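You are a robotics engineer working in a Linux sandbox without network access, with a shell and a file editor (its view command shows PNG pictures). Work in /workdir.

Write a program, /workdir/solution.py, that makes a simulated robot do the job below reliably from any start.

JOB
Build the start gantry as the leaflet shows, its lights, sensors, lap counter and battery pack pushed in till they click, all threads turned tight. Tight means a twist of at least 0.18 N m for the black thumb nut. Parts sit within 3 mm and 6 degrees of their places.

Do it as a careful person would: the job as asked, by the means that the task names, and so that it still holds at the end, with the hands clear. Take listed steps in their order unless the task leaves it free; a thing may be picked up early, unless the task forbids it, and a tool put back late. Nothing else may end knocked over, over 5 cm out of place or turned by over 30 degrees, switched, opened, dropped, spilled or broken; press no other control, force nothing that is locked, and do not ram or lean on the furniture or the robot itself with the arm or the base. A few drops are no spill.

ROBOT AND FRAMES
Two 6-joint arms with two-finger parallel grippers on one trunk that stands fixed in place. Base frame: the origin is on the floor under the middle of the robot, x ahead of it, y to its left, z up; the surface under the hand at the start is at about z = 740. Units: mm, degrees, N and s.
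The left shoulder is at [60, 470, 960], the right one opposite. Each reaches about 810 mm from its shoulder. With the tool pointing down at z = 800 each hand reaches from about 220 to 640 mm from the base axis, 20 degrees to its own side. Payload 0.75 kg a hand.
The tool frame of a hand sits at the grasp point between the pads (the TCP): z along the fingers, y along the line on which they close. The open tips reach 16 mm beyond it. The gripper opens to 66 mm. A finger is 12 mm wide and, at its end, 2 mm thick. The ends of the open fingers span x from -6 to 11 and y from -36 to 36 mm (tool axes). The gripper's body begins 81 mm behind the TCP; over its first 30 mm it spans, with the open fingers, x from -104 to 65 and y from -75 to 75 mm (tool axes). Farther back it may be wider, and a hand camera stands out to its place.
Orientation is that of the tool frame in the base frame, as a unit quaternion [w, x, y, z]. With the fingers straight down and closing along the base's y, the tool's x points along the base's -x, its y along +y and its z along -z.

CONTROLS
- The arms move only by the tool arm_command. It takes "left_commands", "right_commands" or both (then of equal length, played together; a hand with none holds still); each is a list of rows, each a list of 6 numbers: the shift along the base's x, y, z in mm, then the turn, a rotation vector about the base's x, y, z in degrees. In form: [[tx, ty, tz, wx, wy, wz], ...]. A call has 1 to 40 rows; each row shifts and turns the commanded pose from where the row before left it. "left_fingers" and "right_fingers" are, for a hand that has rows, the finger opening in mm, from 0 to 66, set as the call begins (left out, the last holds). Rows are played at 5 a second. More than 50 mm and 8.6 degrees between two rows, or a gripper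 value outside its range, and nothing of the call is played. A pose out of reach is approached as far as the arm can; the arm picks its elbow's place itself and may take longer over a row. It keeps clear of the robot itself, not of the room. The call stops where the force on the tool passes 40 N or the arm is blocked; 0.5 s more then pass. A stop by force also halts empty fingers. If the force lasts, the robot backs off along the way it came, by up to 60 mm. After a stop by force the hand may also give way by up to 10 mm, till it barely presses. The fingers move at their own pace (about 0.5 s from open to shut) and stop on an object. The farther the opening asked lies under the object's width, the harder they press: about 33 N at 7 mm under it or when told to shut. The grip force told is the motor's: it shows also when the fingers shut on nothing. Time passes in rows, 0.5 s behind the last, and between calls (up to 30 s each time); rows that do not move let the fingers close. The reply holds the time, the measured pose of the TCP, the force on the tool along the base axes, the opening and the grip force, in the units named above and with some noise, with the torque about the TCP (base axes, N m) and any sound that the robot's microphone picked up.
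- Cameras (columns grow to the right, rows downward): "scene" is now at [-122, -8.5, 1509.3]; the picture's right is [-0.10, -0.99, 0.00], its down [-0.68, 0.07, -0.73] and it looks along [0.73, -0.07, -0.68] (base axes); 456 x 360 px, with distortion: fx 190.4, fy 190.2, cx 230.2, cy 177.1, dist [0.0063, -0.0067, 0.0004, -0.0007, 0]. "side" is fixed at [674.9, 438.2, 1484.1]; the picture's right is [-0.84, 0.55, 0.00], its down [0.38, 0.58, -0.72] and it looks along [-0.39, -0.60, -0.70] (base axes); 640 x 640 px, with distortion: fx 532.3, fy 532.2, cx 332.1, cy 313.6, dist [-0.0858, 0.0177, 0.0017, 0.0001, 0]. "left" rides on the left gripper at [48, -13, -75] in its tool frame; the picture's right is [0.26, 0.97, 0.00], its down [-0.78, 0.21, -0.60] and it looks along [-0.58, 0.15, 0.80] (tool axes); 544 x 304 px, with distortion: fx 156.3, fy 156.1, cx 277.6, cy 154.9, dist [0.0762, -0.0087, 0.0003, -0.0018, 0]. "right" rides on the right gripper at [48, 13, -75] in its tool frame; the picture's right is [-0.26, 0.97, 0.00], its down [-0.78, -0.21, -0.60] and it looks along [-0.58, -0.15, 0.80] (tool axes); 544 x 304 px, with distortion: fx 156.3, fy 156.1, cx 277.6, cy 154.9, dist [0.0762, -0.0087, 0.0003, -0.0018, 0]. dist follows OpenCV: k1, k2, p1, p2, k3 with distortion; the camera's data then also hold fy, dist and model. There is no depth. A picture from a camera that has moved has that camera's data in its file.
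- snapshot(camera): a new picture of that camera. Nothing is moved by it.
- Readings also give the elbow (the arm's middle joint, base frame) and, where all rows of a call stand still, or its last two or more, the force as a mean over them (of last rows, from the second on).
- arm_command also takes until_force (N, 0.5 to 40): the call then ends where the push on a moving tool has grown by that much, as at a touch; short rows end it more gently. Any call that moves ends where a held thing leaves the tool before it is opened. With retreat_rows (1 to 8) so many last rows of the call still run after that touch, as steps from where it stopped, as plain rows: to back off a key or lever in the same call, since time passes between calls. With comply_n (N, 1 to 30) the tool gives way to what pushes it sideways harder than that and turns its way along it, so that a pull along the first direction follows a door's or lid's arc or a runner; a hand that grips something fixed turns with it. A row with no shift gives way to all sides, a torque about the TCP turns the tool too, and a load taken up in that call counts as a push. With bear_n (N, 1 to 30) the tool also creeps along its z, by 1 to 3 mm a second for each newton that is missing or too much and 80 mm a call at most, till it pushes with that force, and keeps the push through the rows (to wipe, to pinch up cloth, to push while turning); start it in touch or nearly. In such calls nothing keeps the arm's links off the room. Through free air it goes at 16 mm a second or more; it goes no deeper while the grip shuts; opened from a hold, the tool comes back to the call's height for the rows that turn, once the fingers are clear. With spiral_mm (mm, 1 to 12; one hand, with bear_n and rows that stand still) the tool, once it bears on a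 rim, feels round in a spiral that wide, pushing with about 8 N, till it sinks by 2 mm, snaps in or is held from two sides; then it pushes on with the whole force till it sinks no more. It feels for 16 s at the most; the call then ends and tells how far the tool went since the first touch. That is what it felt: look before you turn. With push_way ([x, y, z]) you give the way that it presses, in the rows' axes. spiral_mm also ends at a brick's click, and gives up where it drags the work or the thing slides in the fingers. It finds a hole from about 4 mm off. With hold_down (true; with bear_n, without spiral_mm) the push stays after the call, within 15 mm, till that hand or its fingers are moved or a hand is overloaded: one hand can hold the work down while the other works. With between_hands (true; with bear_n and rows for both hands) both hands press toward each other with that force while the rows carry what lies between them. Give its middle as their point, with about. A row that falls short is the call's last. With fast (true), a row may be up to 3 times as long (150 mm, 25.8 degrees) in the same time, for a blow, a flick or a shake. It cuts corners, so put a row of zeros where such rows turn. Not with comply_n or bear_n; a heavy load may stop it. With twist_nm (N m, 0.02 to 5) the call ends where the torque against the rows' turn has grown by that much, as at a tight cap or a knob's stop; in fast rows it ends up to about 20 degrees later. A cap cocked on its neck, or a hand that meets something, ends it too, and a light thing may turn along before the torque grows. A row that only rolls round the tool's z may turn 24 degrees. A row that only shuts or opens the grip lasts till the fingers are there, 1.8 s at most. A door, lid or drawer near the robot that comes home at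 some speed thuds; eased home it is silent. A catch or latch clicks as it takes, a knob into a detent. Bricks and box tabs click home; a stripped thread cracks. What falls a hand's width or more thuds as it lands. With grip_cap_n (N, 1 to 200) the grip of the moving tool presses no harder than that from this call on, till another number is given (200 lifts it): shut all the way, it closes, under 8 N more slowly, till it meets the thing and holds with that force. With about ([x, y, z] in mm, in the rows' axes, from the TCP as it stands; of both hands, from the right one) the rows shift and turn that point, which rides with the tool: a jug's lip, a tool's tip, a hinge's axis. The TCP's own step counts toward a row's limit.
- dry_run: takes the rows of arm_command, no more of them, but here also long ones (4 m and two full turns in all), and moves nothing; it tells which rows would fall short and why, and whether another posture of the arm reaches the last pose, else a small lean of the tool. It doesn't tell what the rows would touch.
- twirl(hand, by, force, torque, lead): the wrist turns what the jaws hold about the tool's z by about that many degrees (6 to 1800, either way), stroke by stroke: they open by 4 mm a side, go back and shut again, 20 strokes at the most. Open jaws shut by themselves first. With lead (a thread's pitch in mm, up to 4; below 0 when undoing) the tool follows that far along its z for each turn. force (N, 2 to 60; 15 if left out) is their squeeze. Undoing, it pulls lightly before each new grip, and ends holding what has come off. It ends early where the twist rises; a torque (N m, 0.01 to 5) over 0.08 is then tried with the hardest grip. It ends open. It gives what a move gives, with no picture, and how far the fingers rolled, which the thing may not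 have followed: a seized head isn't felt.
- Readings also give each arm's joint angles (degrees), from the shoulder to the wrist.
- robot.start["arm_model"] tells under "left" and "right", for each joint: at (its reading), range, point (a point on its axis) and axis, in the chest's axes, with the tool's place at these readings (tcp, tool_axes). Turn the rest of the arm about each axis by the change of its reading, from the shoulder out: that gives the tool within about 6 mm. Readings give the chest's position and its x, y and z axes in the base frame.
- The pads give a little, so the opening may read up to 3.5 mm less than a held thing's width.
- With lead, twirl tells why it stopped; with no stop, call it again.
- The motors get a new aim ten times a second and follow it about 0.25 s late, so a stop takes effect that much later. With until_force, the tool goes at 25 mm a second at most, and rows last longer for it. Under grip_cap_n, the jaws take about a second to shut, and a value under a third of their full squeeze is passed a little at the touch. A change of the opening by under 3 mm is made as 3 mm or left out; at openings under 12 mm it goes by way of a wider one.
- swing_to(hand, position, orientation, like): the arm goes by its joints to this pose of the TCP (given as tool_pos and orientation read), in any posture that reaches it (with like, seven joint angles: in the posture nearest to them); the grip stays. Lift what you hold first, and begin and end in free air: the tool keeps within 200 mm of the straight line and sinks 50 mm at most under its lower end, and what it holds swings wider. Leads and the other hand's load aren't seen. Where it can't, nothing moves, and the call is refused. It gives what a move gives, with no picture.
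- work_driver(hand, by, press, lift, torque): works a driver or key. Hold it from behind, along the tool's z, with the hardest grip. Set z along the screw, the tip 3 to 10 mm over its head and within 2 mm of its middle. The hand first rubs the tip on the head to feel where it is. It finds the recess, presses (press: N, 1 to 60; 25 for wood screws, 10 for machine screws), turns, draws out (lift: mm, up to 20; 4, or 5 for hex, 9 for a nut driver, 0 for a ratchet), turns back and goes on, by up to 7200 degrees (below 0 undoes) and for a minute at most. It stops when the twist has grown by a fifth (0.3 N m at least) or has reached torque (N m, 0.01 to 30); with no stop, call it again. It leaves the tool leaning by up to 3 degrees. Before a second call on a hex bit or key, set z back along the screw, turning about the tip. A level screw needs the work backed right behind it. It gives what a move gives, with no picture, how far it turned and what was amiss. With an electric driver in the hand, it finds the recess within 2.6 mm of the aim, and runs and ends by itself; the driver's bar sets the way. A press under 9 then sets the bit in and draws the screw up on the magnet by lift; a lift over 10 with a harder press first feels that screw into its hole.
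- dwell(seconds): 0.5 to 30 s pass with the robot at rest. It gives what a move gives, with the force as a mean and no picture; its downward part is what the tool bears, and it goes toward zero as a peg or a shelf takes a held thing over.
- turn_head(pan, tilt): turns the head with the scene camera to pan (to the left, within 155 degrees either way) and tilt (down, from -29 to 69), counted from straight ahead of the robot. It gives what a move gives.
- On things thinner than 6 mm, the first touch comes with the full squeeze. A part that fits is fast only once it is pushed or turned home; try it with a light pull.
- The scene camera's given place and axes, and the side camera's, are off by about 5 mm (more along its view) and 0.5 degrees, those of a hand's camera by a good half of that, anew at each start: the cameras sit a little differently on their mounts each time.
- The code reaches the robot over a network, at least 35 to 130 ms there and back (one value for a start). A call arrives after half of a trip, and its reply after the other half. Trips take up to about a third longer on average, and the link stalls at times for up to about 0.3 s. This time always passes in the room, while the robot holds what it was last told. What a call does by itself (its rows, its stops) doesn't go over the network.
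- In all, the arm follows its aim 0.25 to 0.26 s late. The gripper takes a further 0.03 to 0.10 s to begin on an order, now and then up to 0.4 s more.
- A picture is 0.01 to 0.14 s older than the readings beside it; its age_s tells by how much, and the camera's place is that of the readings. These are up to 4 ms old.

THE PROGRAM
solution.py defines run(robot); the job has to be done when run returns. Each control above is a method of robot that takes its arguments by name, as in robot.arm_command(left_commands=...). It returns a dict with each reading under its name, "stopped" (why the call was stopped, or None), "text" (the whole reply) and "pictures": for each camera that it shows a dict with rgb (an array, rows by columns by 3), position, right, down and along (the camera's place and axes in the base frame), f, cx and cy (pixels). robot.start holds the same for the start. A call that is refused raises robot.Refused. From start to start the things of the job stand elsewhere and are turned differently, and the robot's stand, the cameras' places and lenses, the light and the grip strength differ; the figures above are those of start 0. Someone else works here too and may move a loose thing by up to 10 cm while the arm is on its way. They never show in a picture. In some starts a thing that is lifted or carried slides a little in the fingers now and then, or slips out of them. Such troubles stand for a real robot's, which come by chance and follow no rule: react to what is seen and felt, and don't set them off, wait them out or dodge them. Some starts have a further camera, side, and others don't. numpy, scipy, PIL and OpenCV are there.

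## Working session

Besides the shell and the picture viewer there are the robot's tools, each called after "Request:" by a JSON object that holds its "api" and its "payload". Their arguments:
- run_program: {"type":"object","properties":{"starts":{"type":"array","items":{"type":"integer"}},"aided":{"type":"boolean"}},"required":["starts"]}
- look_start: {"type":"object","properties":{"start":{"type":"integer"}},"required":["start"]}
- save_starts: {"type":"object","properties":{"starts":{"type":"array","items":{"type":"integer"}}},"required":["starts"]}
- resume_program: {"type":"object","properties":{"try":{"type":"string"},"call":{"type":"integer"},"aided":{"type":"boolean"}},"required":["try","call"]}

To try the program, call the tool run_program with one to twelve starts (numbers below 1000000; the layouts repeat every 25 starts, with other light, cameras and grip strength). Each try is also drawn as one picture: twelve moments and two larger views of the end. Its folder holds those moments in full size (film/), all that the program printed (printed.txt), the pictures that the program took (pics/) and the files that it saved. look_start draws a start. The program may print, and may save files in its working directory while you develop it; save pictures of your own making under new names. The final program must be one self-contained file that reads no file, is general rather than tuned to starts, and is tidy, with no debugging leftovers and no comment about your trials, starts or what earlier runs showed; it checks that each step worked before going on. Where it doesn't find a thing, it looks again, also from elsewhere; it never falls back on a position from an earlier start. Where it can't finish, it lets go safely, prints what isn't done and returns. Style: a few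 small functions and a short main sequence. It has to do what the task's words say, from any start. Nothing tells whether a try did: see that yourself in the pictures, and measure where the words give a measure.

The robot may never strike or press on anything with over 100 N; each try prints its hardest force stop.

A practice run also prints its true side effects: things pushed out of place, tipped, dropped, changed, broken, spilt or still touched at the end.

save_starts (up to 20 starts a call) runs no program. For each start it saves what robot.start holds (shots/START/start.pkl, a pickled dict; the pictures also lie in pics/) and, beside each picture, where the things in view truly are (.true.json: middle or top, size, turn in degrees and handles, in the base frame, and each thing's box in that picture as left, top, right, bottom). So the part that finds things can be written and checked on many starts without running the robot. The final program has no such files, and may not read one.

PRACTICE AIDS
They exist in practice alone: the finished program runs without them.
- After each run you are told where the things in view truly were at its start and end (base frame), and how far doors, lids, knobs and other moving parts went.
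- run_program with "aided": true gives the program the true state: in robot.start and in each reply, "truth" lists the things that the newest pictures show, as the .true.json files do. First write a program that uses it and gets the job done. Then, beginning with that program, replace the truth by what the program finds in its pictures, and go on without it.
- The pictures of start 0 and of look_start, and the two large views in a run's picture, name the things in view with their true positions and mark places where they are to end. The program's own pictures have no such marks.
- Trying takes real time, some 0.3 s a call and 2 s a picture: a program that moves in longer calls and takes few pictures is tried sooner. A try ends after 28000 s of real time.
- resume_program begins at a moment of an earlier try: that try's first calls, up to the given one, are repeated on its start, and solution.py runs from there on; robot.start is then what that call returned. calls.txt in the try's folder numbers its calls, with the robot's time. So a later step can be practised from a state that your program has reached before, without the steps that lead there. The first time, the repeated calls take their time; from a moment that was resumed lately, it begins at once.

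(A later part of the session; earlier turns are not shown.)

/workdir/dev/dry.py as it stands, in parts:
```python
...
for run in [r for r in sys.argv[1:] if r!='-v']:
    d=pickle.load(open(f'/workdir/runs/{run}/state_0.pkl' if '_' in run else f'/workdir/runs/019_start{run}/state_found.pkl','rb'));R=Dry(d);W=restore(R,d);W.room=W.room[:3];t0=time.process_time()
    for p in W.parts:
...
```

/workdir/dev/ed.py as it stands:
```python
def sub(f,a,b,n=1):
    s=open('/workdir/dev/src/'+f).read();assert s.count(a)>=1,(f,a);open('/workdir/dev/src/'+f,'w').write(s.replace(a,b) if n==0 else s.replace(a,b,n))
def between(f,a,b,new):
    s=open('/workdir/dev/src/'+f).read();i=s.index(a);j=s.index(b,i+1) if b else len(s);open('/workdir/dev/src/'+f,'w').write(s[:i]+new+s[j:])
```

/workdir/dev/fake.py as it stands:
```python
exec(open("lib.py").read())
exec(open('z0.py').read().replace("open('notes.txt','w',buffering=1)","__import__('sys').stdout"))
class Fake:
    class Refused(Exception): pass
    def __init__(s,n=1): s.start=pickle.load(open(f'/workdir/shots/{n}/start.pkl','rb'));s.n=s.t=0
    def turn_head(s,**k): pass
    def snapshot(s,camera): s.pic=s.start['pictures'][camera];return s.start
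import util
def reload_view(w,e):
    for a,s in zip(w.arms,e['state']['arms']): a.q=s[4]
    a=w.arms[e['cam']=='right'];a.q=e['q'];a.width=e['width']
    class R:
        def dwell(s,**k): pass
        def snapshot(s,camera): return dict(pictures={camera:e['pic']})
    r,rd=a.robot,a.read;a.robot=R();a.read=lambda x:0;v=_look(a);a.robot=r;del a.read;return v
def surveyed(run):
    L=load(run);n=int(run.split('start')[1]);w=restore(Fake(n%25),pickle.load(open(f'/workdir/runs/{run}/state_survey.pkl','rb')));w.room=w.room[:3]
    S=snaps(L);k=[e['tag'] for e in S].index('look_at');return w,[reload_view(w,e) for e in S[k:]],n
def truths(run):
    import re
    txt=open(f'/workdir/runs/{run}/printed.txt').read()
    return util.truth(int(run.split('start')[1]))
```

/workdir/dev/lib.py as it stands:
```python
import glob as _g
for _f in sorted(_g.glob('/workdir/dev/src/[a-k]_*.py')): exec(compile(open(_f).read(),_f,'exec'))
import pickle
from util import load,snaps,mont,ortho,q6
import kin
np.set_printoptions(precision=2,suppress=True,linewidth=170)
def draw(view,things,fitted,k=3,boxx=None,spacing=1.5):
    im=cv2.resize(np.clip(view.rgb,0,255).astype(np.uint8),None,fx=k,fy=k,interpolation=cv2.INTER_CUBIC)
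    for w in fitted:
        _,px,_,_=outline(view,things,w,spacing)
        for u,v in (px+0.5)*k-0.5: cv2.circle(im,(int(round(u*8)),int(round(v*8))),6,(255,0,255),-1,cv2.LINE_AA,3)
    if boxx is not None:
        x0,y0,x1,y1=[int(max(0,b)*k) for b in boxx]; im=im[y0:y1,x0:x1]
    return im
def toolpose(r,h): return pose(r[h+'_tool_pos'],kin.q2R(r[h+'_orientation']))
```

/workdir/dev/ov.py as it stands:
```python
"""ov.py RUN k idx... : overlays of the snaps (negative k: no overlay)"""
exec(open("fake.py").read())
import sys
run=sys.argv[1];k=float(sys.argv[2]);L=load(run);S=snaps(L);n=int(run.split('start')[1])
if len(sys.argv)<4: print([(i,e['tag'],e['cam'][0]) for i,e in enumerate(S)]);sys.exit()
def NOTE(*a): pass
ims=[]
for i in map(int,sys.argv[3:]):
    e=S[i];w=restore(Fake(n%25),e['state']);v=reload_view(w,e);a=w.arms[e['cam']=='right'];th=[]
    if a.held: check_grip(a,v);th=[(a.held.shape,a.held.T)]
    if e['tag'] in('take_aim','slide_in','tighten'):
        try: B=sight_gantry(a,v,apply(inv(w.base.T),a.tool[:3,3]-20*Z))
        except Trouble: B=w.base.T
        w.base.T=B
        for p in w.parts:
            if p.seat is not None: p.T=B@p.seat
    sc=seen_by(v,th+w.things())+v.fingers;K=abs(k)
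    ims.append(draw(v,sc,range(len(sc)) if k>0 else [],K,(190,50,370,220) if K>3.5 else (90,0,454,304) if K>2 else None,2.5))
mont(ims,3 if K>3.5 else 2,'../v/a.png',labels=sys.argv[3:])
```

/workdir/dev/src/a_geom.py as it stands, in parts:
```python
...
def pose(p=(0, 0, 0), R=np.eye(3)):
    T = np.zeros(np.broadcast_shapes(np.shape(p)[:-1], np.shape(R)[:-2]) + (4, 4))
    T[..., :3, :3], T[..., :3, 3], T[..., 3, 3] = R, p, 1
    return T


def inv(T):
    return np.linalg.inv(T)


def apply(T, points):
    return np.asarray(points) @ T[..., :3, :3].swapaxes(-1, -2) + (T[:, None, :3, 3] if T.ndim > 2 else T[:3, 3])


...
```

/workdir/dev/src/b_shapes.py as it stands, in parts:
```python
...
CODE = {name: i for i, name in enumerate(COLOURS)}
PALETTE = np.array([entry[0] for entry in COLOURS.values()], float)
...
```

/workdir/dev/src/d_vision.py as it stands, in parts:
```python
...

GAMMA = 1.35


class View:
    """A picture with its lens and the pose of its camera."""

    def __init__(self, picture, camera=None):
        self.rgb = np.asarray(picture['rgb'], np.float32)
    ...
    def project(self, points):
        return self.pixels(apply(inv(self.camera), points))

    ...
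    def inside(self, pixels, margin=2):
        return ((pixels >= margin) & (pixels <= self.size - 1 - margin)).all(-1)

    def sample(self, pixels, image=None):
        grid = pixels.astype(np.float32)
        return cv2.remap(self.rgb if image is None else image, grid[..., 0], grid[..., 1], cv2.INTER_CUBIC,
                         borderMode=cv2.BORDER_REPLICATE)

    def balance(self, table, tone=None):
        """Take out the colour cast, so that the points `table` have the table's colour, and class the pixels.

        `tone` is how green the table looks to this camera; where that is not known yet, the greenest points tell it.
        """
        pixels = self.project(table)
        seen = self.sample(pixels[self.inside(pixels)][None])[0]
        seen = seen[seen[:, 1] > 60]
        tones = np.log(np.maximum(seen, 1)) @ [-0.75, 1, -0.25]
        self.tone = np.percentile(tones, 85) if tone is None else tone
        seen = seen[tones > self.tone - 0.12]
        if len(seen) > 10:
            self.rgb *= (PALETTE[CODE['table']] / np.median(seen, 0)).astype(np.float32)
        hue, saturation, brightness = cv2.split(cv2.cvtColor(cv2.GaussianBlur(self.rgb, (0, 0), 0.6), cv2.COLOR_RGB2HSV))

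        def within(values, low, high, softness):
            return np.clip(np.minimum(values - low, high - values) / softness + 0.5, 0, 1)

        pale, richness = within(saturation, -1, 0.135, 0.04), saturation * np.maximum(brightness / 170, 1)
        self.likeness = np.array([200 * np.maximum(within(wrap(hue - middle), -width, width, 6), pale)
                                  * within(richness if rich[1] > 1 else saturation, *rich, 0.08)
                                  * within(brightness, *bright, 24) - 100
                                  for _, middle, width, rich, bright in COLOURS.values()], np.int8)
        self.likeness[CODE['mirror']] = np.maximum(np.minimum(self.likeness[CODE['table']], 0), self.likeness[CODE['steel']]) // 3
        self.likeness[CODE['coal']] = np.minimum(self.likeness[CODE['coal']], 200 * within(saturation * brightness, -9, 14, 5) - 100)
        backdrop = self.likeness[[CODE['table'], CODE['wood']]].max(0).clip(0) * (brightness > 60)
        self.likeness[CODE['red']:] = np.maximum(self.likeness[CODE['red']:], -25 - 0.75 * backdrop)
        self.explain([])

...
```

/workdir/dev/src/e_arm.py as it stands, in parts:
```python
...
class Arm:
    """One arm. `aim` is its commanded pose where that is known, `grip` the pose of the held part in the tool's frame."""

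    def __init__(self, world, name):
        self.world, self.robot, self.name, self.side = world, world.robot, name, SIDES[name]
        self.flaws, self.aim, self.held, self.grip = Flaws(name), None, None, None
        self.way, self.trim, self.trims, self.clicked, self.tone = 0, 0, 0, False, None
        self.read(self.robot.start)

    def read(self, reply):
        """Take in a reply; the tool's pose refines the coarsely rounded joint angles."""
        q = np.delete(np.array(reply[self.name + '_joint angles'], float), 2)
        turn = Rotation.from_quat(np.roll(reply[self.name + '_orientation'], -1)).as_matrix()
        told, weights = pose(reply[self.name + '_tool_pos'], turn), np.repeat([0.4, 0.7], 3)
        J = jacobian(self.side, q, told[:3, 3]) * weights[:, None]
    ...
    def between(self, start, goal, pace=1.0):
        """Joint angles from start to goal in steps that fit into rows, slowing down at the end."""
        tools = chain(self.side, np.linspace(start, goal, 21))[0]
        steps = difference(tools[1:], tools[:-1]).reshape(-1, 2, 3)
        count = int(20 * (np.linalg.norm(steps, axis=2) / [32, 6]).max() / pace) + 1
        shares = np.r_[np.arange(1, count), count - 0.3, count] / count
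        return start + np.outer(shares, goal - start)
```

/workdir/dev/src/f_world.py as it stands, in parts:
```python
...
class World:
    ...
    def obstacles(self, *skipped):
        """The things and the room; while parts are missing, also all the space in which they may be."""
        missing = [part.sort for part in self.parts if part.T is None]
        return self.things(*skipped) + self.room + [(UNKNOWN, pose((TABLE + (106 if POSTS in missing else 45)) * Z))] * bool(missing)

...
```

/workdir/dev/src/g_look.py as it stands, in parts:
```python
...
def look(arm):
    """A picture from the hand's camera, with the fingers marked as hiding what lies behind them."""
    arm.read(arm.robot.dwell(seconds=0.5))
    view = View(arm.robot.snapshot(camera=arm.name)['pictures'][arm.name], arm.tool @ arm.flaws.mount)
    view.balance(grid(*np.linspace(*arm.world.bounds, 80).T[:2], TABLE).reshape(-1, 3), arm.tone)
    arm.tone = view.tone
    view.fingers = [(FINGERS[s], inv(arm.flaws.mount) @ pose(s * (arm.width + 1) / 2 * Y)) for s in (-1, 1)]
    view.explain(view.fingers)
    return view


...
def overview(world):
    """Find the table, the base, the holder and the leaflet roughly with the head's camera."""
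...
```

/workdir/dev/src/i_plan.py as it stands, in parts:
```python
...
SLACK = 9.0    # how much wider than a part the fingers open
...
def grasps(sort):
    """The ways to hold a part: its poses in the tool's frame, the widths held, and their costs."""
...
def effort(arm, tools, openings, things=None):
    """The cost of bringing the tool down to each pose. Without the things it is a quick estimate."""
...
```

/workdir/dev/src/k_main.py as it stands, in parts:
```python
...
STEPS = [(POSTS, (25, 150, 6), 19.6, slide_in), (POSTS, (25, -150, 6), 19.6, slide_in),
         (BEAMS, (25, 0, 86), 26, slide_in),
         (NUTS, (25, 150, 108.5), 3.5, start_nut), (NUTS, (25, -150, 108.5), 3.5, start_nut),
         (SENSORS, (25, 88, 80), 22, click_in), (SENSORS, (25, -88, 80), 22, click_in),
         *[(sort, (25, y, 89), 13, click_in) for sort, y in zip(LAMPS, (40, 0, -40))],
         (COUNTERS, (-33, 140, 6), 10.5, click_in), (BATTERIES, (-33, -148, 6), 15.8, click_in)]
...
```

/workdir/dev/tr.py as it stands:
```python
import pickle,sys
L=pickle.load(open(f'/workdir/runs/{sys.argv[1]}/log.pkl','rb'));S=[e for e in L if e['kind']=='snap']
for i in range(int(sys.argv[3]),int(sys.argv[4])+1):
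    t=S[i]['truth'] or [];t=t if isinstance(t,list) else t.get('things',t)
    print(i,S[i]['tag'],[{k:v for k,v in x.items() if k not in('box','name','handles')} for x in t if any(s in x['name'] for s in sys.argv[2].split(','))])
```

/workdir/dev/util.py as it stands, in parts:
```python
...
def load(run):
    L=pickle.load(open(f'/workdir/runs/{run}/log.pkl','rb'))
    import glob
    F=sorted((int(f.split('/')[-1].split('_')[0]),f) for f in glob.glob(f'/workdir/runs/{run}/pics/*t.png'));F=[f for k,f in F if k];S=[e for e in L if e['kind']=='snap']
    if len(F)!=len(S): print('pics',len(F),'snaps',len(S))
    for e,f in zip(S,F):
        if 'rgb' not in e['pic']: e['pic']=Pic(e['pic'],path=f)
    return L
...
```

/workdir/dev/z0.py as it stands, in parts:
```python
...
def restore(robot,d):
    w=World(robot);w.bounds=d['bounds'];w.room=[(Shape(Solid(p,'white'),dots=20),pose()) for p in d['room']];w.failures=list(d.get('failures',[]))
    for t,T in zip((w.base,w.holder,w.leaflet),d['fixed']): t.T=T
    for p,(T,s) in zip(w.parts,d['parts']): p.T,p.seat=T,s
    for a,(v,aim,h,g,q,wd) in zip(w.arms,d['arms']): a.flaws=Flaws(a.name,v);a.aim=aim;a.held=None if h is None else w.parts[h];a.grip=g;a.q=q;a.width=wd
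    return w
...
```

```bash
cd /workdir/dev; cat > /tmp/e.py <<'E'
exec(open('/workdir/dev/ed.py').read())
between('d_vision.py','    def balance(self, table, tone=None):','        hue, saturation, brightness = cv2.split','''    def balance(self, table, usual=None):
        """Take out the colour cast, so that the points `table` have the table's colour, and class the pixels.

        `usual` is how the table looks to this camera; where that is not known yet, the greenest points tell it.
        """
        pixels = self.project(table)
        seen = self.sample(pixels[self.inside(pixels)][None])[0]
        seen = seen[seen[:, 1] > 60]
        tone = np.percentile(greenness(seen), 85) if usual is None else greenness(usual)
        seen = seen[np.abs(greenness(seen) - tone) < 0.1]
        self.table = np.median(seen, 0) if len(seen) > 30 or usual is None else usual
        self.rgb *= (PALETTE[CODE['table']] / self.table).astype(np.float32)
''')
sub('d_vision.py','''GAMMA = 1.35

''','''GAMMA = 1.35


def greenness(rgb):
    return np.log(np.maximum(rgb, 1)) @ [-0.75, 1, -0.25]

''')
sub('g_look.py',""".reshape(-1, 3), arm.tone)
    arm.tone = view.tone
""",""".reshape(-1, 3), arm.table)
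    arm.table = view.table if arm.table is None else arm.table
""")
sub('e_arm.py',"self.way, self.trim, self.trims, self.clicked, self.tone = 0, 0, 0, False, None","self.way, self.trim, self.trims, self.clicked, self.table = 0, 0, 0, False, None")
sub('e_arm.py','''    """One arm. `aim` is its commanded pose where that is known, `grip` the pose of the held part in the tool's frame."""
''','''    """One arm.

    `aim` is its commanded pose where that is known, `grip` the pose of the held part in the tool's frame, and `table`
    the colour that the table has in its camera.
    """
''')
E
python3 /tmp/e.py; ls t*.py | xargs grep -l "overview(" ; cat > t68.py <<'E'
exec(open("fake.py").read())
import glob,json
out=[]
for d in sorted(glob.glob('/workdir/shots/*'),key=lambda s:int(s.split('/')[-1])):
    n=int(d.split('/')[-1]);R=Fake(n);w=World(R);overview(w)
    f=glob.glob(d+'/pics/*scene.true.json')+glob.glob(d+'/*scene.true.json');t=json.load(open(f[0]));t=t if isinstance(t,list) else t['things']
    b=[x for x in t if 'base' in x['name']]
    c=b[0].get('centre') if b else [np.nan]*3
    out.append([n,*(w.base.T[:2,3]-c[:2]),*w.bounds[:,:2].ravel(),*(w.leaflet.T[:2,3]-w.base.T[:2,3]),*(w.holder.T[:2,3]-w.base.T[:2,3])])
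O=np.array(out);print(len(O));print(np.nanpercentile(O[:,1:],[0,2,50,98,100],0));print(O[O[:,0]==198],O[O[:,0]==23])
pickle.dump(O,open('/tmp/O.pkl','wb'))
for k in range(25):
    G=O[O[:,0]%25==k];d=np.abs(G[:,3:]-np.median(G[:,3:],0))[:,4:].max()
    if d>20: print(G)
E
time python3 t68.py
```

```text
t28.py
105
[[ -16.53  -17.06  200.   -705.    670.    310.     74.17 -320.13  -69.69 -282.35]
 [ -10.96  -10.23  205.   -700.    681.31  315.     75.34 -283.86  -65.97 -280.36]
 [   4.87    0.22  225.   -635.    740.    370.    101.2  -212.9   -60.43 -273.15]
 [  18.4    12.49  285.   -610.4   839.6   385.    113.36 -114.41  -55.41 -266.1 ]
 [  27.25   15.56  295.   -610.    860.    390.    114.74 -103.54  -55.1  -262.55]]
[[ 198.     -3.09    3.53  217.37 -620.    725.    365.    103.09 -203.53  -60.94 -269.68]] [[  23.      8.64    3.46  225.   -630.    735.    375.    106.36 -210.96  -57.38 -272.96]]
[[   1.      7.63    1.    225.   -625.    735.06  370.     97.37 -228.5   -56.67 -270.36]
 [ 201.     -4.7     1.32  205.   -630.    730.    375.29   99.7  -123.82  -60.34 -275.83]
 [ 226.      3.29   11.15  220.   -615.    750.    380.    101.71 -228.65  -57.4  -273.47]
 [ 251.      0.11    2.97  220.   -625.    725.    370.     99.89 -227.97  -57.59 -277.43]
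 [ 276.      6.88   -4.09  225.   -635.    740.    365.     98.12 -125.91  -60.18 -270.34]]
[[   2.      6.72    0.99  230.   -625.    740.    370.    108.28 -118.49  -59.5  -271.71]
 [ 202.     -5.69   -1.56  210.   -640.    730.    370.    105.69 -208.44  -55.4  -278.77]
 [ 227.      9.57    3.99  225.   -630.    725.    375.    105.43 -206.49  -57.16 -275.55]
 [ 252.     14.47   -1.53  230.   -635.    750.    370.    105.53 -118.47  -62.13 -275.51]
 [ 277.      6.36   -8.86  220.   -645.    730.    360.    108.64 -153.64  -55.54 -272.72]]
[[   3.      0.29    4.71  280.   -625.    835.    375.    104.71 -122.21  -61.91 -270.07]
 [ 203.      6.62    1.92  290.   -625.    840.    370.    108.38 -219.42  -60.66 -272.4 ]
 [ 228.      5.92    4.52  280.   -625.    825.    380.    104.08 -222.02  -64.34 -273.68]
 [ 253.      2.79   -9.08  285.   -640.    835.    360.    107.21 -223.42  -61.74 -270.91]
 [ 278.      4.32   -1.87  280.   -635.    835.    375.    105.68 -215.63  -61.46 -269.8 ]]
[[   4.     -5.22  -10.28  210.   -640.    720.    360.     75.22 -202.22  -65.96 -270.31]
 [ 204.      8.23   -5.15  220.   -645.    750.    370.     76.77 -237.35  -68.11 -277.2 ]
 [ 229.      5.2     3.39  222.15 -630.    737.85  375.     74.8  -240.89  -60.91 -273.96]
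 [ 254.      5.83    7.94  225.   -610.    735.    380.     74.17 -232.94  -62.32 -269.1 ]]
[[   5.     -5.23   -7.01  215.   -640.    710.    360.    100.23 -265.49  -59.31 -275.98]
 [ 205.    -11.59  -17.06  200.   -650.    720.    355.     96.59 -137.94  -58.78 -273.96]
 [ 230.     -0.48    4.81  220.   -615.    700.    370.     95.48 -189.81  -58.39 -272.8 ]
 [ 255.      8.03   -6.91  225.   -645.    745.    370.    101.97 -203.09  -55.52 -277.2 ]]
[[   7.      2.49   -2.36  215.   -635.    670.    365.    102.51 -152.64  -62.21 -274.67]
 [ 207.      1.14   -4.11  215.   -635.    675.    370.    108.86 -288.39  -61.28 -272.57]
 [ 232.      6.63   -7.01  220.   -645.    696.42  365.    103.37 -240.49  -63.38 -277.18]
 [ 257.      4.97    2.63  220.   -635.    680.    375.    110.03 -320.13  -58.2  -276.53]]
[[   8.      5.7     4.96  235.   -615.    785.    375.     94.3  -204.96  -56.66 -270.54]
 [ 208.      8.64   -8.03  240.   -645.    795.    360.    101.36 -216.97  -58.63 -275.63]
 [ 233.     -4.45    2.59  230.   -625.    763.35  370.     94.45 -117.59  -60.92 -270.98]
 [ 258.    -16.53   12.49  225.   -610.    760.    373.1   101.53 -107.49  -59.85 -270.42]]
[[  10.      5.7    -2.85  220.   -630.    720.    365.     99.3  -157.15  -57.67 -271.87]
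 [ 210.      1.2     8.78  220.   -620.    720.    380.     98.8  -273.78  -56.83 -273.15]
 [ 235.     -5.75   -2.52  210.   -635.    720.    370.    100.75 -154.98  -55.1  -272.25]
 [ 260.     17.13    0.32  230.   -630.    750.    370.     97.87 -187.82  -61.06 -270.92]]
[[  12.     -3.3     2.42  210.   -620.    710.    375.     98.3  -194.92  -63.27 -265.02]
 [ 212.    -10.13   11.34  205.   -610.    715.    385.     95.13 -226.34  -63.67 -268.44]
 [ 237.      9.05   -8.04  225.   -645.    740.    360.    100.95 -126.96  -59.1  -273.63]
 [ 262.      5.98    0.87  220.   -640.    725.    375.    104.02 -268.37  -61.12 -273.7 ]]
[[  13.      6.2     0.82  215.   -635.    740.    375.     98.8  -233.32  -65.97 -272.33]
 [ 213.      8.82   15.56  225.   -615.    745.    390.    111.18 -128.06  -55.8  -276.99]
 [ 238.     -1.6     5.85  220.   -620.    725.    370.    106.6  -233.35  -55.74 -270.15]
 [ 263.     17.89    1.46  235.   -640.    758.91  375.    112.11 -231.46  -61.62 -277.39]]
[[  14.      4.96   -1.35  235.   -625.    780.    370.     90.04 -208.65  -62.92 -268.61]
 [ 214.      3.96   11.64  235.   -615.    790.    385.     91.04 -114.14  -61.41 -269.95]
 [ 239.     -2.11    1.8   230.   -630.    780.    375.     92.11 -126.8   -59.56 -272.13]
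 [ 264.     -4.79   -4.6   230.   -635.    775.    365.     94.79 -212.9   -61.18 -272.79]]
[[  15.     10.44   -5.1   230.   -635.    745.    360.    109.56 -232.4   -59.57 -271.25]
 [ 215.     13.92    9.65  230.   -620.    745.    385.    106.08 -174.65  -63.22 -274.48]
 [ 240.      9.3     3.1   225.   -630.    745.    375.    105.7  -228.1   -61.63 -272.3 ]
 [ 265.     14.22    4.35  230.   -625.    745.    375.    105.78 -206.85  -62.53 -272.96]]
[[  16.      2.04   -6.62  220.   -635.    732.78  360.     97.96 -233.38  -63.28 -270.17]
 [ 216.      8.86   -1.36  225.   -630.    740.    365.     96.14 -211.14  -56.93 -270.44]
 [ 241.     -8.62    2.36  210.   -625.    720.    375.     98.62 -217.36  -61.72 -267.51]
 [ 266.      0.68    9.19  215.   -620.    730.    380.     99.32 -121.69  -57.91 -272.26]]
[[  18.     -0.39    8.32  220.   -615.    725.    380.    100.39 -195.82  -62.31 -271.52]
 [ 218.      7.59    8.46  220.   -625.    740.    380.    107.41 -123.46  -57.9  -275.11]
 [ 243.     11.39    2.87  220.   -630.    740.    380.     98.61 -227.87  -63.79 -277.23]
 [ 268.     -1.2    -0.7   210.   -635.    735.    375.    101.2  -194.3   -61.49 -273.84]]
[[  19.      4.45    1.81  285.   -630.    840.    370.    110.55 -134.31  -58.4  -273.52]
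 [ 219.     22.77   12.46  295.   -625.    860.    390.    107.23 -242.46  -64.36 -275.82]
 [ 244.      6.37    2.38  285.   -620.    835.    375.    103.63 -224.88  -60.94 -269.45]
 [ 269.     -2.84   -6.08  275.   -630.    825.    365.    102.84 -236.42  -63.21 -271.96]]
[[  21.      0.37   -9.62  215.   -635.    725.    365.     79.63 -177.88  -64.23 -268.25]
 [ 221.      6.92    3.54  225.   -630.    730.    375.     83.08 -103.54  -55.91 -274.06]
 [ 246.      8.94   -4.59  215.   -640.    745.    370.     81.06 -185.41  -65.56 -274.54]
 [ 271.     18.41    3.71  235.   -625.    755.    375.     81.59 -181.21  -61.31 -273.69]]
real	1m25.410s
user	1m19.003s
sys	0m7.039s
```

```bash
cd /workdir/dev; cat > t69.py <<'E'
exec(open("fake.py").read())
import glob,json
out=[]
for r in sorted(glob.glob('/workdir/runs/02[467]_*')):
    run=r.split('/')[-1];n=int(run.split('start')[1]);L=pickle.load(open(r+'/log.pkl','rb'));sc=[e for e in L if e['kind']=='scene']
    if not sc: continue
    pic=sc[0]['pic'];R=Fake(n%25);R.snapshot=lambda camera:dict(pictures=dict(scene=pic));w=World(R);overview(w)
    try: d=pickle.load(open(r+'/state_0.pkl','rb'));F=d['fixed']
    except Exception: continue
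    if F[0] is None: print(run,w.base.T[:3,3],w.leaflet.T[:3,3]);continue
    out.append([n,*[x for t,T in zip((w.base,w.holder,w.leaflet),F) for x in (t.T-T)[:2,3]],*(w.bounds-d['bounds'])[:,:2].ravel()])
O=np.array(out);print(len(O));print(np.nanpercentile(O[:,1:],[0,5,50,95,100],0))
E
time python3 t69.py
cat > t70.py <<'E'
exec(open("fake.py").read())
import glob
def NOTE(*a): pass
done=set()
for r in sorted(glob.glob('/workdir/runs/02[4567]_*'))[::-1]:
    run=r.split('/')[-1];n=int(run.split('start')[1])
    if n%25 in done: continue
    try: d=pickle.load(open(r+'/state_0.pkl','rb'))
    except Exception: continue
    if any(T is None for T,_ in d['parts']): continue
    done.add(n%25);w=restore(Fake(n%25),d);w.room=w.room[:3];t0=time.process_time();row=[]
    gantry=[(sort.shape,w.base.T@pose(place)) for sort,place,*_ in STEPS]
    for p in w.parts:
        grips,widths,wear=grasps(p.sort);tools=(p.T@p.sort.spins)[:,None]@inv(grips)
        later=[q for q in w.parts if [s for s,*_ in STEPS].index(q.sort)<[s for s,*_ in STEPS].index(p.sort)]
        k=[s for s,*_ in STEPS].index(p.sort)
        c=[min((effort(a,tools,widths+SLACK,th).min(0)+wear/2).min() for a in w.arms) for th in (w.obstacles(p),w.obstacles(p,*later)+gantry[:k+p.sort.count-1])]
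        if max(c)>2.5: row.append('%s %s %.1f>%.1f'%(p.sort.name[:7],apply(inv(w.base.T),p.middle).round().astype(int).tolist(),*c))
    print(n%25,run,'%.0fs'%(time.process_time()-t0),row,flush=True)
print(set(range(25))-done)
E
time python3 t70.py
```

```text
027_start198 [431.31 -58.87 740.  ] [ 530.8 -272.5  740. ]
34
[[ -1.55  -0.64  -8.05  -8.51  -7.96 -12.1    0.     0.    -0.33   0.  ]
 [ -0.14  -0.08  -7.21  -3.75  -4.44 -10.97   0.     0.     0.     0.  ]
 [  0.     0.    -0.35   2.76   1.31  -4.49   0.     0.     0.     0.  ]
 [  0.92   1.31   4.35   6.24   6.1    7.7    0.     0.     0.     0.06]
 [  2.13   2.67   5.73   7.08   6.94  10.56   0.07   0.     5.     0.28]]
22 027_start197 7s ['post [91, 156, 53] 3.0>10.2']
21 027_start196 6s []
20 027_start195 7s []
18 027_start193 6s ['red lig [-155, -261, 11] 5.3>5.3']
17 027_start192 6s []
15 027_start190 7s []
13 027_start188 6s []
11 027_start186 6s ['lane se [136, 39, 7] 4.6>44.8']
10 027_start185 7s []
9 027_start184 7s []
8 027_start183 6s []
19 026_start169 8s []
16 026_start166 7s ['lap cou [35, -219, 12] 0.9>10.2', 'thumb n [147, 214, 8] 2.8>0.9']
14 026_start164 7s []
12 026_start162 7s []
7 026_start157 7s ['beam [-158, 86, 7] 2.5>2.5', 'lap cou [35, -223, 10] 2.7>4.1', 'red lig [-184, -238, 11] 3.2>3.2']
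6 026_start156 7s []
5 026_start155 6s []
4 026_start154 6s []
3 026_start153 6s []
2 026_start152 6s ['lane se [-163, -269, 10] 3.4>3.4']
1 026_start151 6s ['lane se [-59, -366, 10] 3.1>3.1']
0 026_start150 8s []
24 024_start149 8s []
23 024_start148 9s []
set()
real	0m33.272s
user	0m30.794s
sys	0m2.821s

real	2m10.851s
user	2m49.390s
sys	0m2.265s
```

```bash
cd /workdir/dev; python3 tr.py 027_start193 post 35 38 | cut -c1-260; python3 ov.py 027_start193 -2.5 35 36 37 38; cp ../v/a.png ../v/b.png; python3 ov.py 027_start184 -2.5 66 68 69 70; python3 -c "
import cv2,numpy as np
a=cv2.imread('/workdir/v/b.png');b=cv2.imread('/workdir/v/a.png');cv2.imwrite('/workdir/v/a.png',cv2.resize(np.hstack([a,b]),None,fx=.55,fy=.55,interpolation=cv2.INTER_AREA))"
```

```text
35 look_at [{'centre': [389.0, -201.0, 773.0], 'size': [22.0, 22.0, 106.0], 'yaw': 90.0, 'tilt': 90, 'foot_top_z': [762.0, 784.0]}, {'centre': [460.0, 85.0, 799.0], 'size': [22.0, 22.0, 106.0], 'yaw': -90.0, 'tilt': 0, 'foot_top_z': [746.0, 852.0]}]
36 look_at [{'centre': [389.0, -201.0, 773.0], 'size': [22.0, 22.0, 106.0], 'yaw': 90.0, 'tilt': 90, 'foot_top_z': [762.0, 784.0]}, {'centre': [460.0, 85.0, 799.0], 'size': [22.0, 22.0, 106.0], 'yaw': -90.0, 'tilt': 0, 'foot_top_z': [746.0, 852.0]}]
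37 look_at [{'centre': [389.0, -201.0, 773.0], 'size': [22.0, 22.0, 106.0], 'yaw': 90.0, 'tilt': 90, 'foot_top_z': [762.0, 784.0]}, {'centre': [460.0, 85.0, 799.0], 'size': [22.0, 22.0, 106.0], 'yaw': -90.0, 'tilt': 0, 'foot_top_z': [746.0, 852.0]}]
38 look_at [{'centre': [389.0, -201.0, 773.0], 'size': [22.0, 22.0, 106.0], 'yaw': 90.0, 'tilt': 90, 'foot_top_z': [762.0, 784.0]}, {'centre': [460.0, 85.0, 799.0], 'size': [22.0, 22.0, 106.0], 'yaw': -90.0, 'tilt': 0, 'foot_top_z': [746.0, 852.0]}]
```

View /workdir/v/a.png

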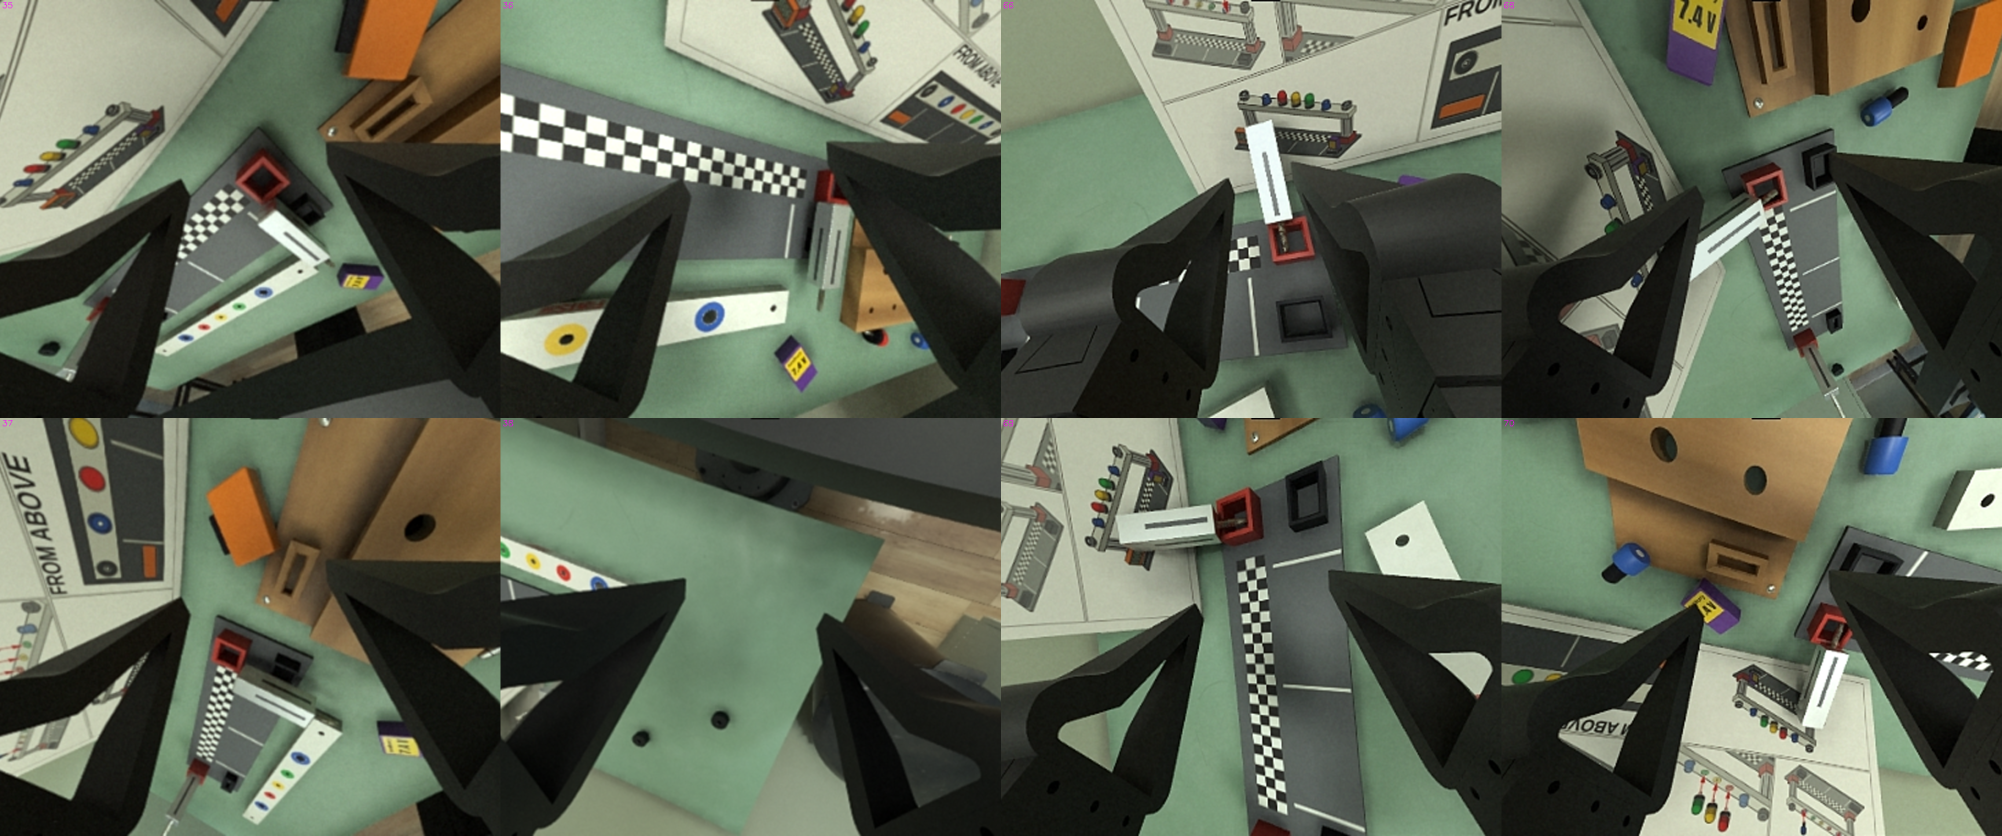

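```bash
cd /workdir/dev; cat bench.py bench.sh; cat util.py | head -40; sed -n 45,113p src/b_shapes.py
```

```text
"""bench.py RUN... : finds all parts again from a run's first pictures"""
exec(open("t45.py").read().split("if __name__")[0])
NAMES={'gantry beam':'beam','gantry post':'post','black thumb nut':'thumb nut','red start light':'red light','yellow start light':'yellow light','green start light':'green light'}
_locate=locate;F=[]
def locate(w,p,place,views):
    r=_locate(w,p,place,views);F.append((p.sort,r,R[0]));return r
R=[None]
def NOTE(*a):
    if a[0]=='    locate': R[0]=a[-1]
for run in sys.argv[1:]:
    if run.startswith('019'): w,V,n=surveyed(run);place_fixtures(w,V)
    else: w,V,n=loaded(run)
    t=time.process_time();F.clear();low,high=w.bounds-[[45],[0]]
    d=search(w,w.parts,V,low,high);tr=util.truth(n%25);b=[x for x in tr if x['name']=='start line base'][0]['centre'];M=pose([b[0],b[1],740])@inv(w.base.T);out=[]
    for sort in SORTS:
        C=[x for x in tr if NAMES.get(x['name'],x['name'])==sort.name];s=sort.name[:3]+':'
        for _,(q,T,sure),rv in [f for f in F if f[0] is sort]:
            if T is None: continue
            es=[np.linalg.norm(x['centre']-apply(M@T,sort.shape.middle)) for x in C] or [0];e=min(es);used=any(p.T is T for p in w.parts)
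            if used:
                s+=' %.2f'%q+'' +('' if sure else '?')+('/%.2f'%rv.max() if len(rv) and rv.max()>q-0.15 else '')+('!!%.0f'%e if e>3.5 else '')
                if C and abs(angle(T[:3,2],Z)-C[int(np.argmin(es))]['tilt'])>4: s+='!!tilt%.0f(%d)'%(angle(T[:3,2],Z),C[int(np.argmin(es))]['tilt'])
                if sort in(COUNTERS,BATTERIES) and T[2,:3]@sort.rests[0][0]<0.9: s+=' x'+str(T[:3,0].round(1))
            elif q>0.4: s+=' [%.2f%s]'%(q,' ok!' if e<10 else '')
        out.append(s+' MISSING'*sum(p.T is None and p.sort is sort for p in w.parts))
    print(run[4:],len(V),'cpu %.0f'%(time.process_time()-t),' '.join(out),flush=True)
cd /workdir/runs; A=($(ls -d $@)); cd ../dev; h=$((${#A[@]}/2))
(python bench.py ${A[@]:0:$h} > /tmp/a.txt 2>&1 & python bench.py ${A[@]:$h} > /tmp/b.txt 2>&1; wait); cat /tmp/a.txt /tmp/b.txt
import pickle,cv2,numpy as np
class Pic(dict):
    def __missing__(s,k): return cv2.imread(s['path'])[:,:,::-1].copy()
def load(run):
    L=pickle.load(open(f'/workdir/runs/{run}/log.pkl','rb'))
    import glob
    F=sorted((int(f.split('/')[-1].split('_')[0]),f) for f in glob.glob(f'/workdir/runs/{run}/pics/*t.png'));F=[f for k,f in F if k];S=[e for e in L if e['kind']=='snap']
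    if len(F)!=len(S): print('pics',len(F),'snaps',len(S))
    for e,f in zip(S,F):
        if 'rgb' not in e['pic']: e['pic']=Pic(e['pic'],path=f)
    return L
def snaps(L,tag=None): return [e for e in L if e['kind']=='snap' and (tag is None or e['tag']==tag)]
def mont(ims,cols,path,k=1,labels=None):
    ims=[cv2.resize(np.ascontiguousarray(i),None,fx=k,fy=k,interpolation=cv2.INTER_CUBIC) for i in ims]
    H=max(i.shape[0] for i in ims);W=max(i.shape[1] for i in ims)
    rows=(len(ims)+cols-1)//cols
    M=np.zeros((rows*H,cols*W,3),np.uint8)
    for n,i in enumerate(ims):
        y,x=n//cols*H,n%cols*W
        M[y:y+i.shape[0],x:x+i.shape[1]]=i
        cv2.putText(M,str(labels[n] if labels else n),(x+3,y+14),0,0.5,(255,0,255),1)
    cv2.imwrite(path,M[:,:,::-1])
from kin import *
np.set_printoptions(precision=2,suppress=True,linewidth=170)
def camRt(p): return np.array([p['right'],p['down'],p['along']]).T, np.array(p['position'])
def K(p): return np.array([[p['f'],0,p['cx']],[0,p.get('fy',p['f']),p['cy']],[0,0,1]])
def proj(p,X,Rt=None):
    R,t=Rt or camRt(p)
    c=(np.asarray(X,float)-t)@R
    x=c[...,0]/c[...,2];y=c[...,1]/c[...,2];r2=x*x+y*y
    k1,k2,p1,p2,k3=p['dist']
    g=1+k1*r2+k2*r2*r2+k3*r2**3
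    u=x*g+2*p1*x*y+p2*(r2+2*x*x);v=y*g+p1*(r2+2*y*y)+2*p2*x*y
    o=np.stack([u*p['f']+p['cx'],v*p.get('fy',p['f'])+p['cy']],-1)
    o[(c[...,2]<=1)|(r2>6)]=-1e4
    return o
def ortho(p,x0,x1,y0,y1,z,res=0.5,Rt=None):
    xs=np.arange(x1,x0,-res);ys=np.arange(y1,y0,-res)
    X=np.stack(list(np.meshgrid(xs,ys,indexing='ij'))+[np.full((len(xs),len(ys)),z)],-1)
    m=proj(p,X,Rt).astype(np.float32)
            for k, j in enumerate(neighbours):
                n, m = planes[i, :3], planes[j, :3]
                if i < j and n @ m < 0.9999 and (face is None or max(n @ face, m @ face) > 0.99):
                    ends = points[np.delete(hull.simplices[i], k)]
                    self.edges.append(np.vstack([ends, n, m] if face is None else [ends, face, face]))

    def height(self, points):
        """About how far points lie outside the solid."""
        return (points @ self.planes[:, :3].T + self.planes[:, 3]).max(-1)

    def distance(self, points):
        """How far points lie outside the box or the upright cylinder round the solid."""
        offsets = np.abs(points - self.middle)
        if self.round:
            offsets[:, :2] = np.hypot(offsets[:, :1], offsets[:, 1:2]) * [1, 0] - [0, 1e3]
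        offsets -= self.half
        return np.linalg.norm(np.maximum(offsets, 0), axis=1) + np.minimum(offsets.max(1), 0)

    def entry(self, origin, rays):
        """How far each unit ray goes till it enters the solid."""
        slope = rays @ self.planes[:, :3].T
        t = -(self.planes[:, :3] @ origin + self.planes[:, 3]) / np.where(slope == 0, 1e-12, slope)
        first, last = np.where(slope < 0, t, 0).max(1), np.where(slope >= 0, t, np.inf).min(1)
        return np.where((first <= last) & (last > 0), first, np.inf)


class Shape:
    def __init__(self, *solids, dots=500):
        self.solids = solids
        self.edges = np.array([e for s in solids for e in s.edges]).reshape(-1, 4, 3)
        self.owner = np.array([i for i, s in enumerate(solids) for _ in s.edges], int)
        self.points = np.vstack([s.points for s in solids])
        self.middle = (self.points.min(0) + self.points.max(0)) / 2
        self.radius = np.linalg.norm(self.points - self.middle, axis=1).max()
        self.scatter(dots)

    def scatter(self, count):
        """Spread dots evenly over the outer surface, each with its normal and colour."""
        a, b, c, normals = np.vstack([s.facets for s in self.solids]).transpose(1, 0, 2)
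        owners = np.array([i for i, s in enumerate(self.solids) for _ in s.facets])
        areas = np.linalg.norm(np.cross(b - a, c - a), axis=1) / 2
        self.dot_area, k = areas.sum() / count, np.arange(count) + 0.5
        i = np.searchsorted(np.cumsum(areas), k * self.dot_area)
        u, v = np.sqrt((np.cumsum(areas)[i] - k * self.dot_area) / areas[i])[:, None], (k * 0.618034 % 1)[:, None]
        dots = a[i] + u * ((b - a)[i] + v * (c - b)[i])
        lifted = dots + np.multiply.outer([0.05, 0.1, 0.15, 0.2], normals[i]) - 0.01 * normals[i]
        bare = np.all([(s.height(lifted) > 0).all(0) | (owners[i] == j) for j, s in enumerate(self.solids)], 0)
        self.dots, self.normals = dots[bare], normals[i][bare]
        self.colours = np.array([s.colour for s in self.solids])[owners[i][bare]]


def box(xs, ys, zs, colour, **options):
    return Solid([(x, y, z) for x in np.atleast_1d(xs) for y in np.atleast_1d(ys) for z in np.atleast_1d(zs)],
                 colour, **options)


def bevelled(xs, ys, zs, bevel, colour):
    corners = grid(xs, ys, zs).reshape(-1, 3)
    return Solid(np.vstack([corners - bevel * np.sign(corners - corners.mean(0)) * (1 - axis) for axis in (X, Y, Z)]), colour)


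def lathe(profile, colour, x=0.0, y=0.0, **options):
    turns = np.radians(np.arange(7.5, 360, 15))
    return Solid([(x + 1.005 * r * np.cos(a), y + 1.005 * r * np.sin(a), z) for r, z in profile for a in turns],
                 colour, **options)


def span(middle, width):
    return middle - width / 2, middle + width / 2
```

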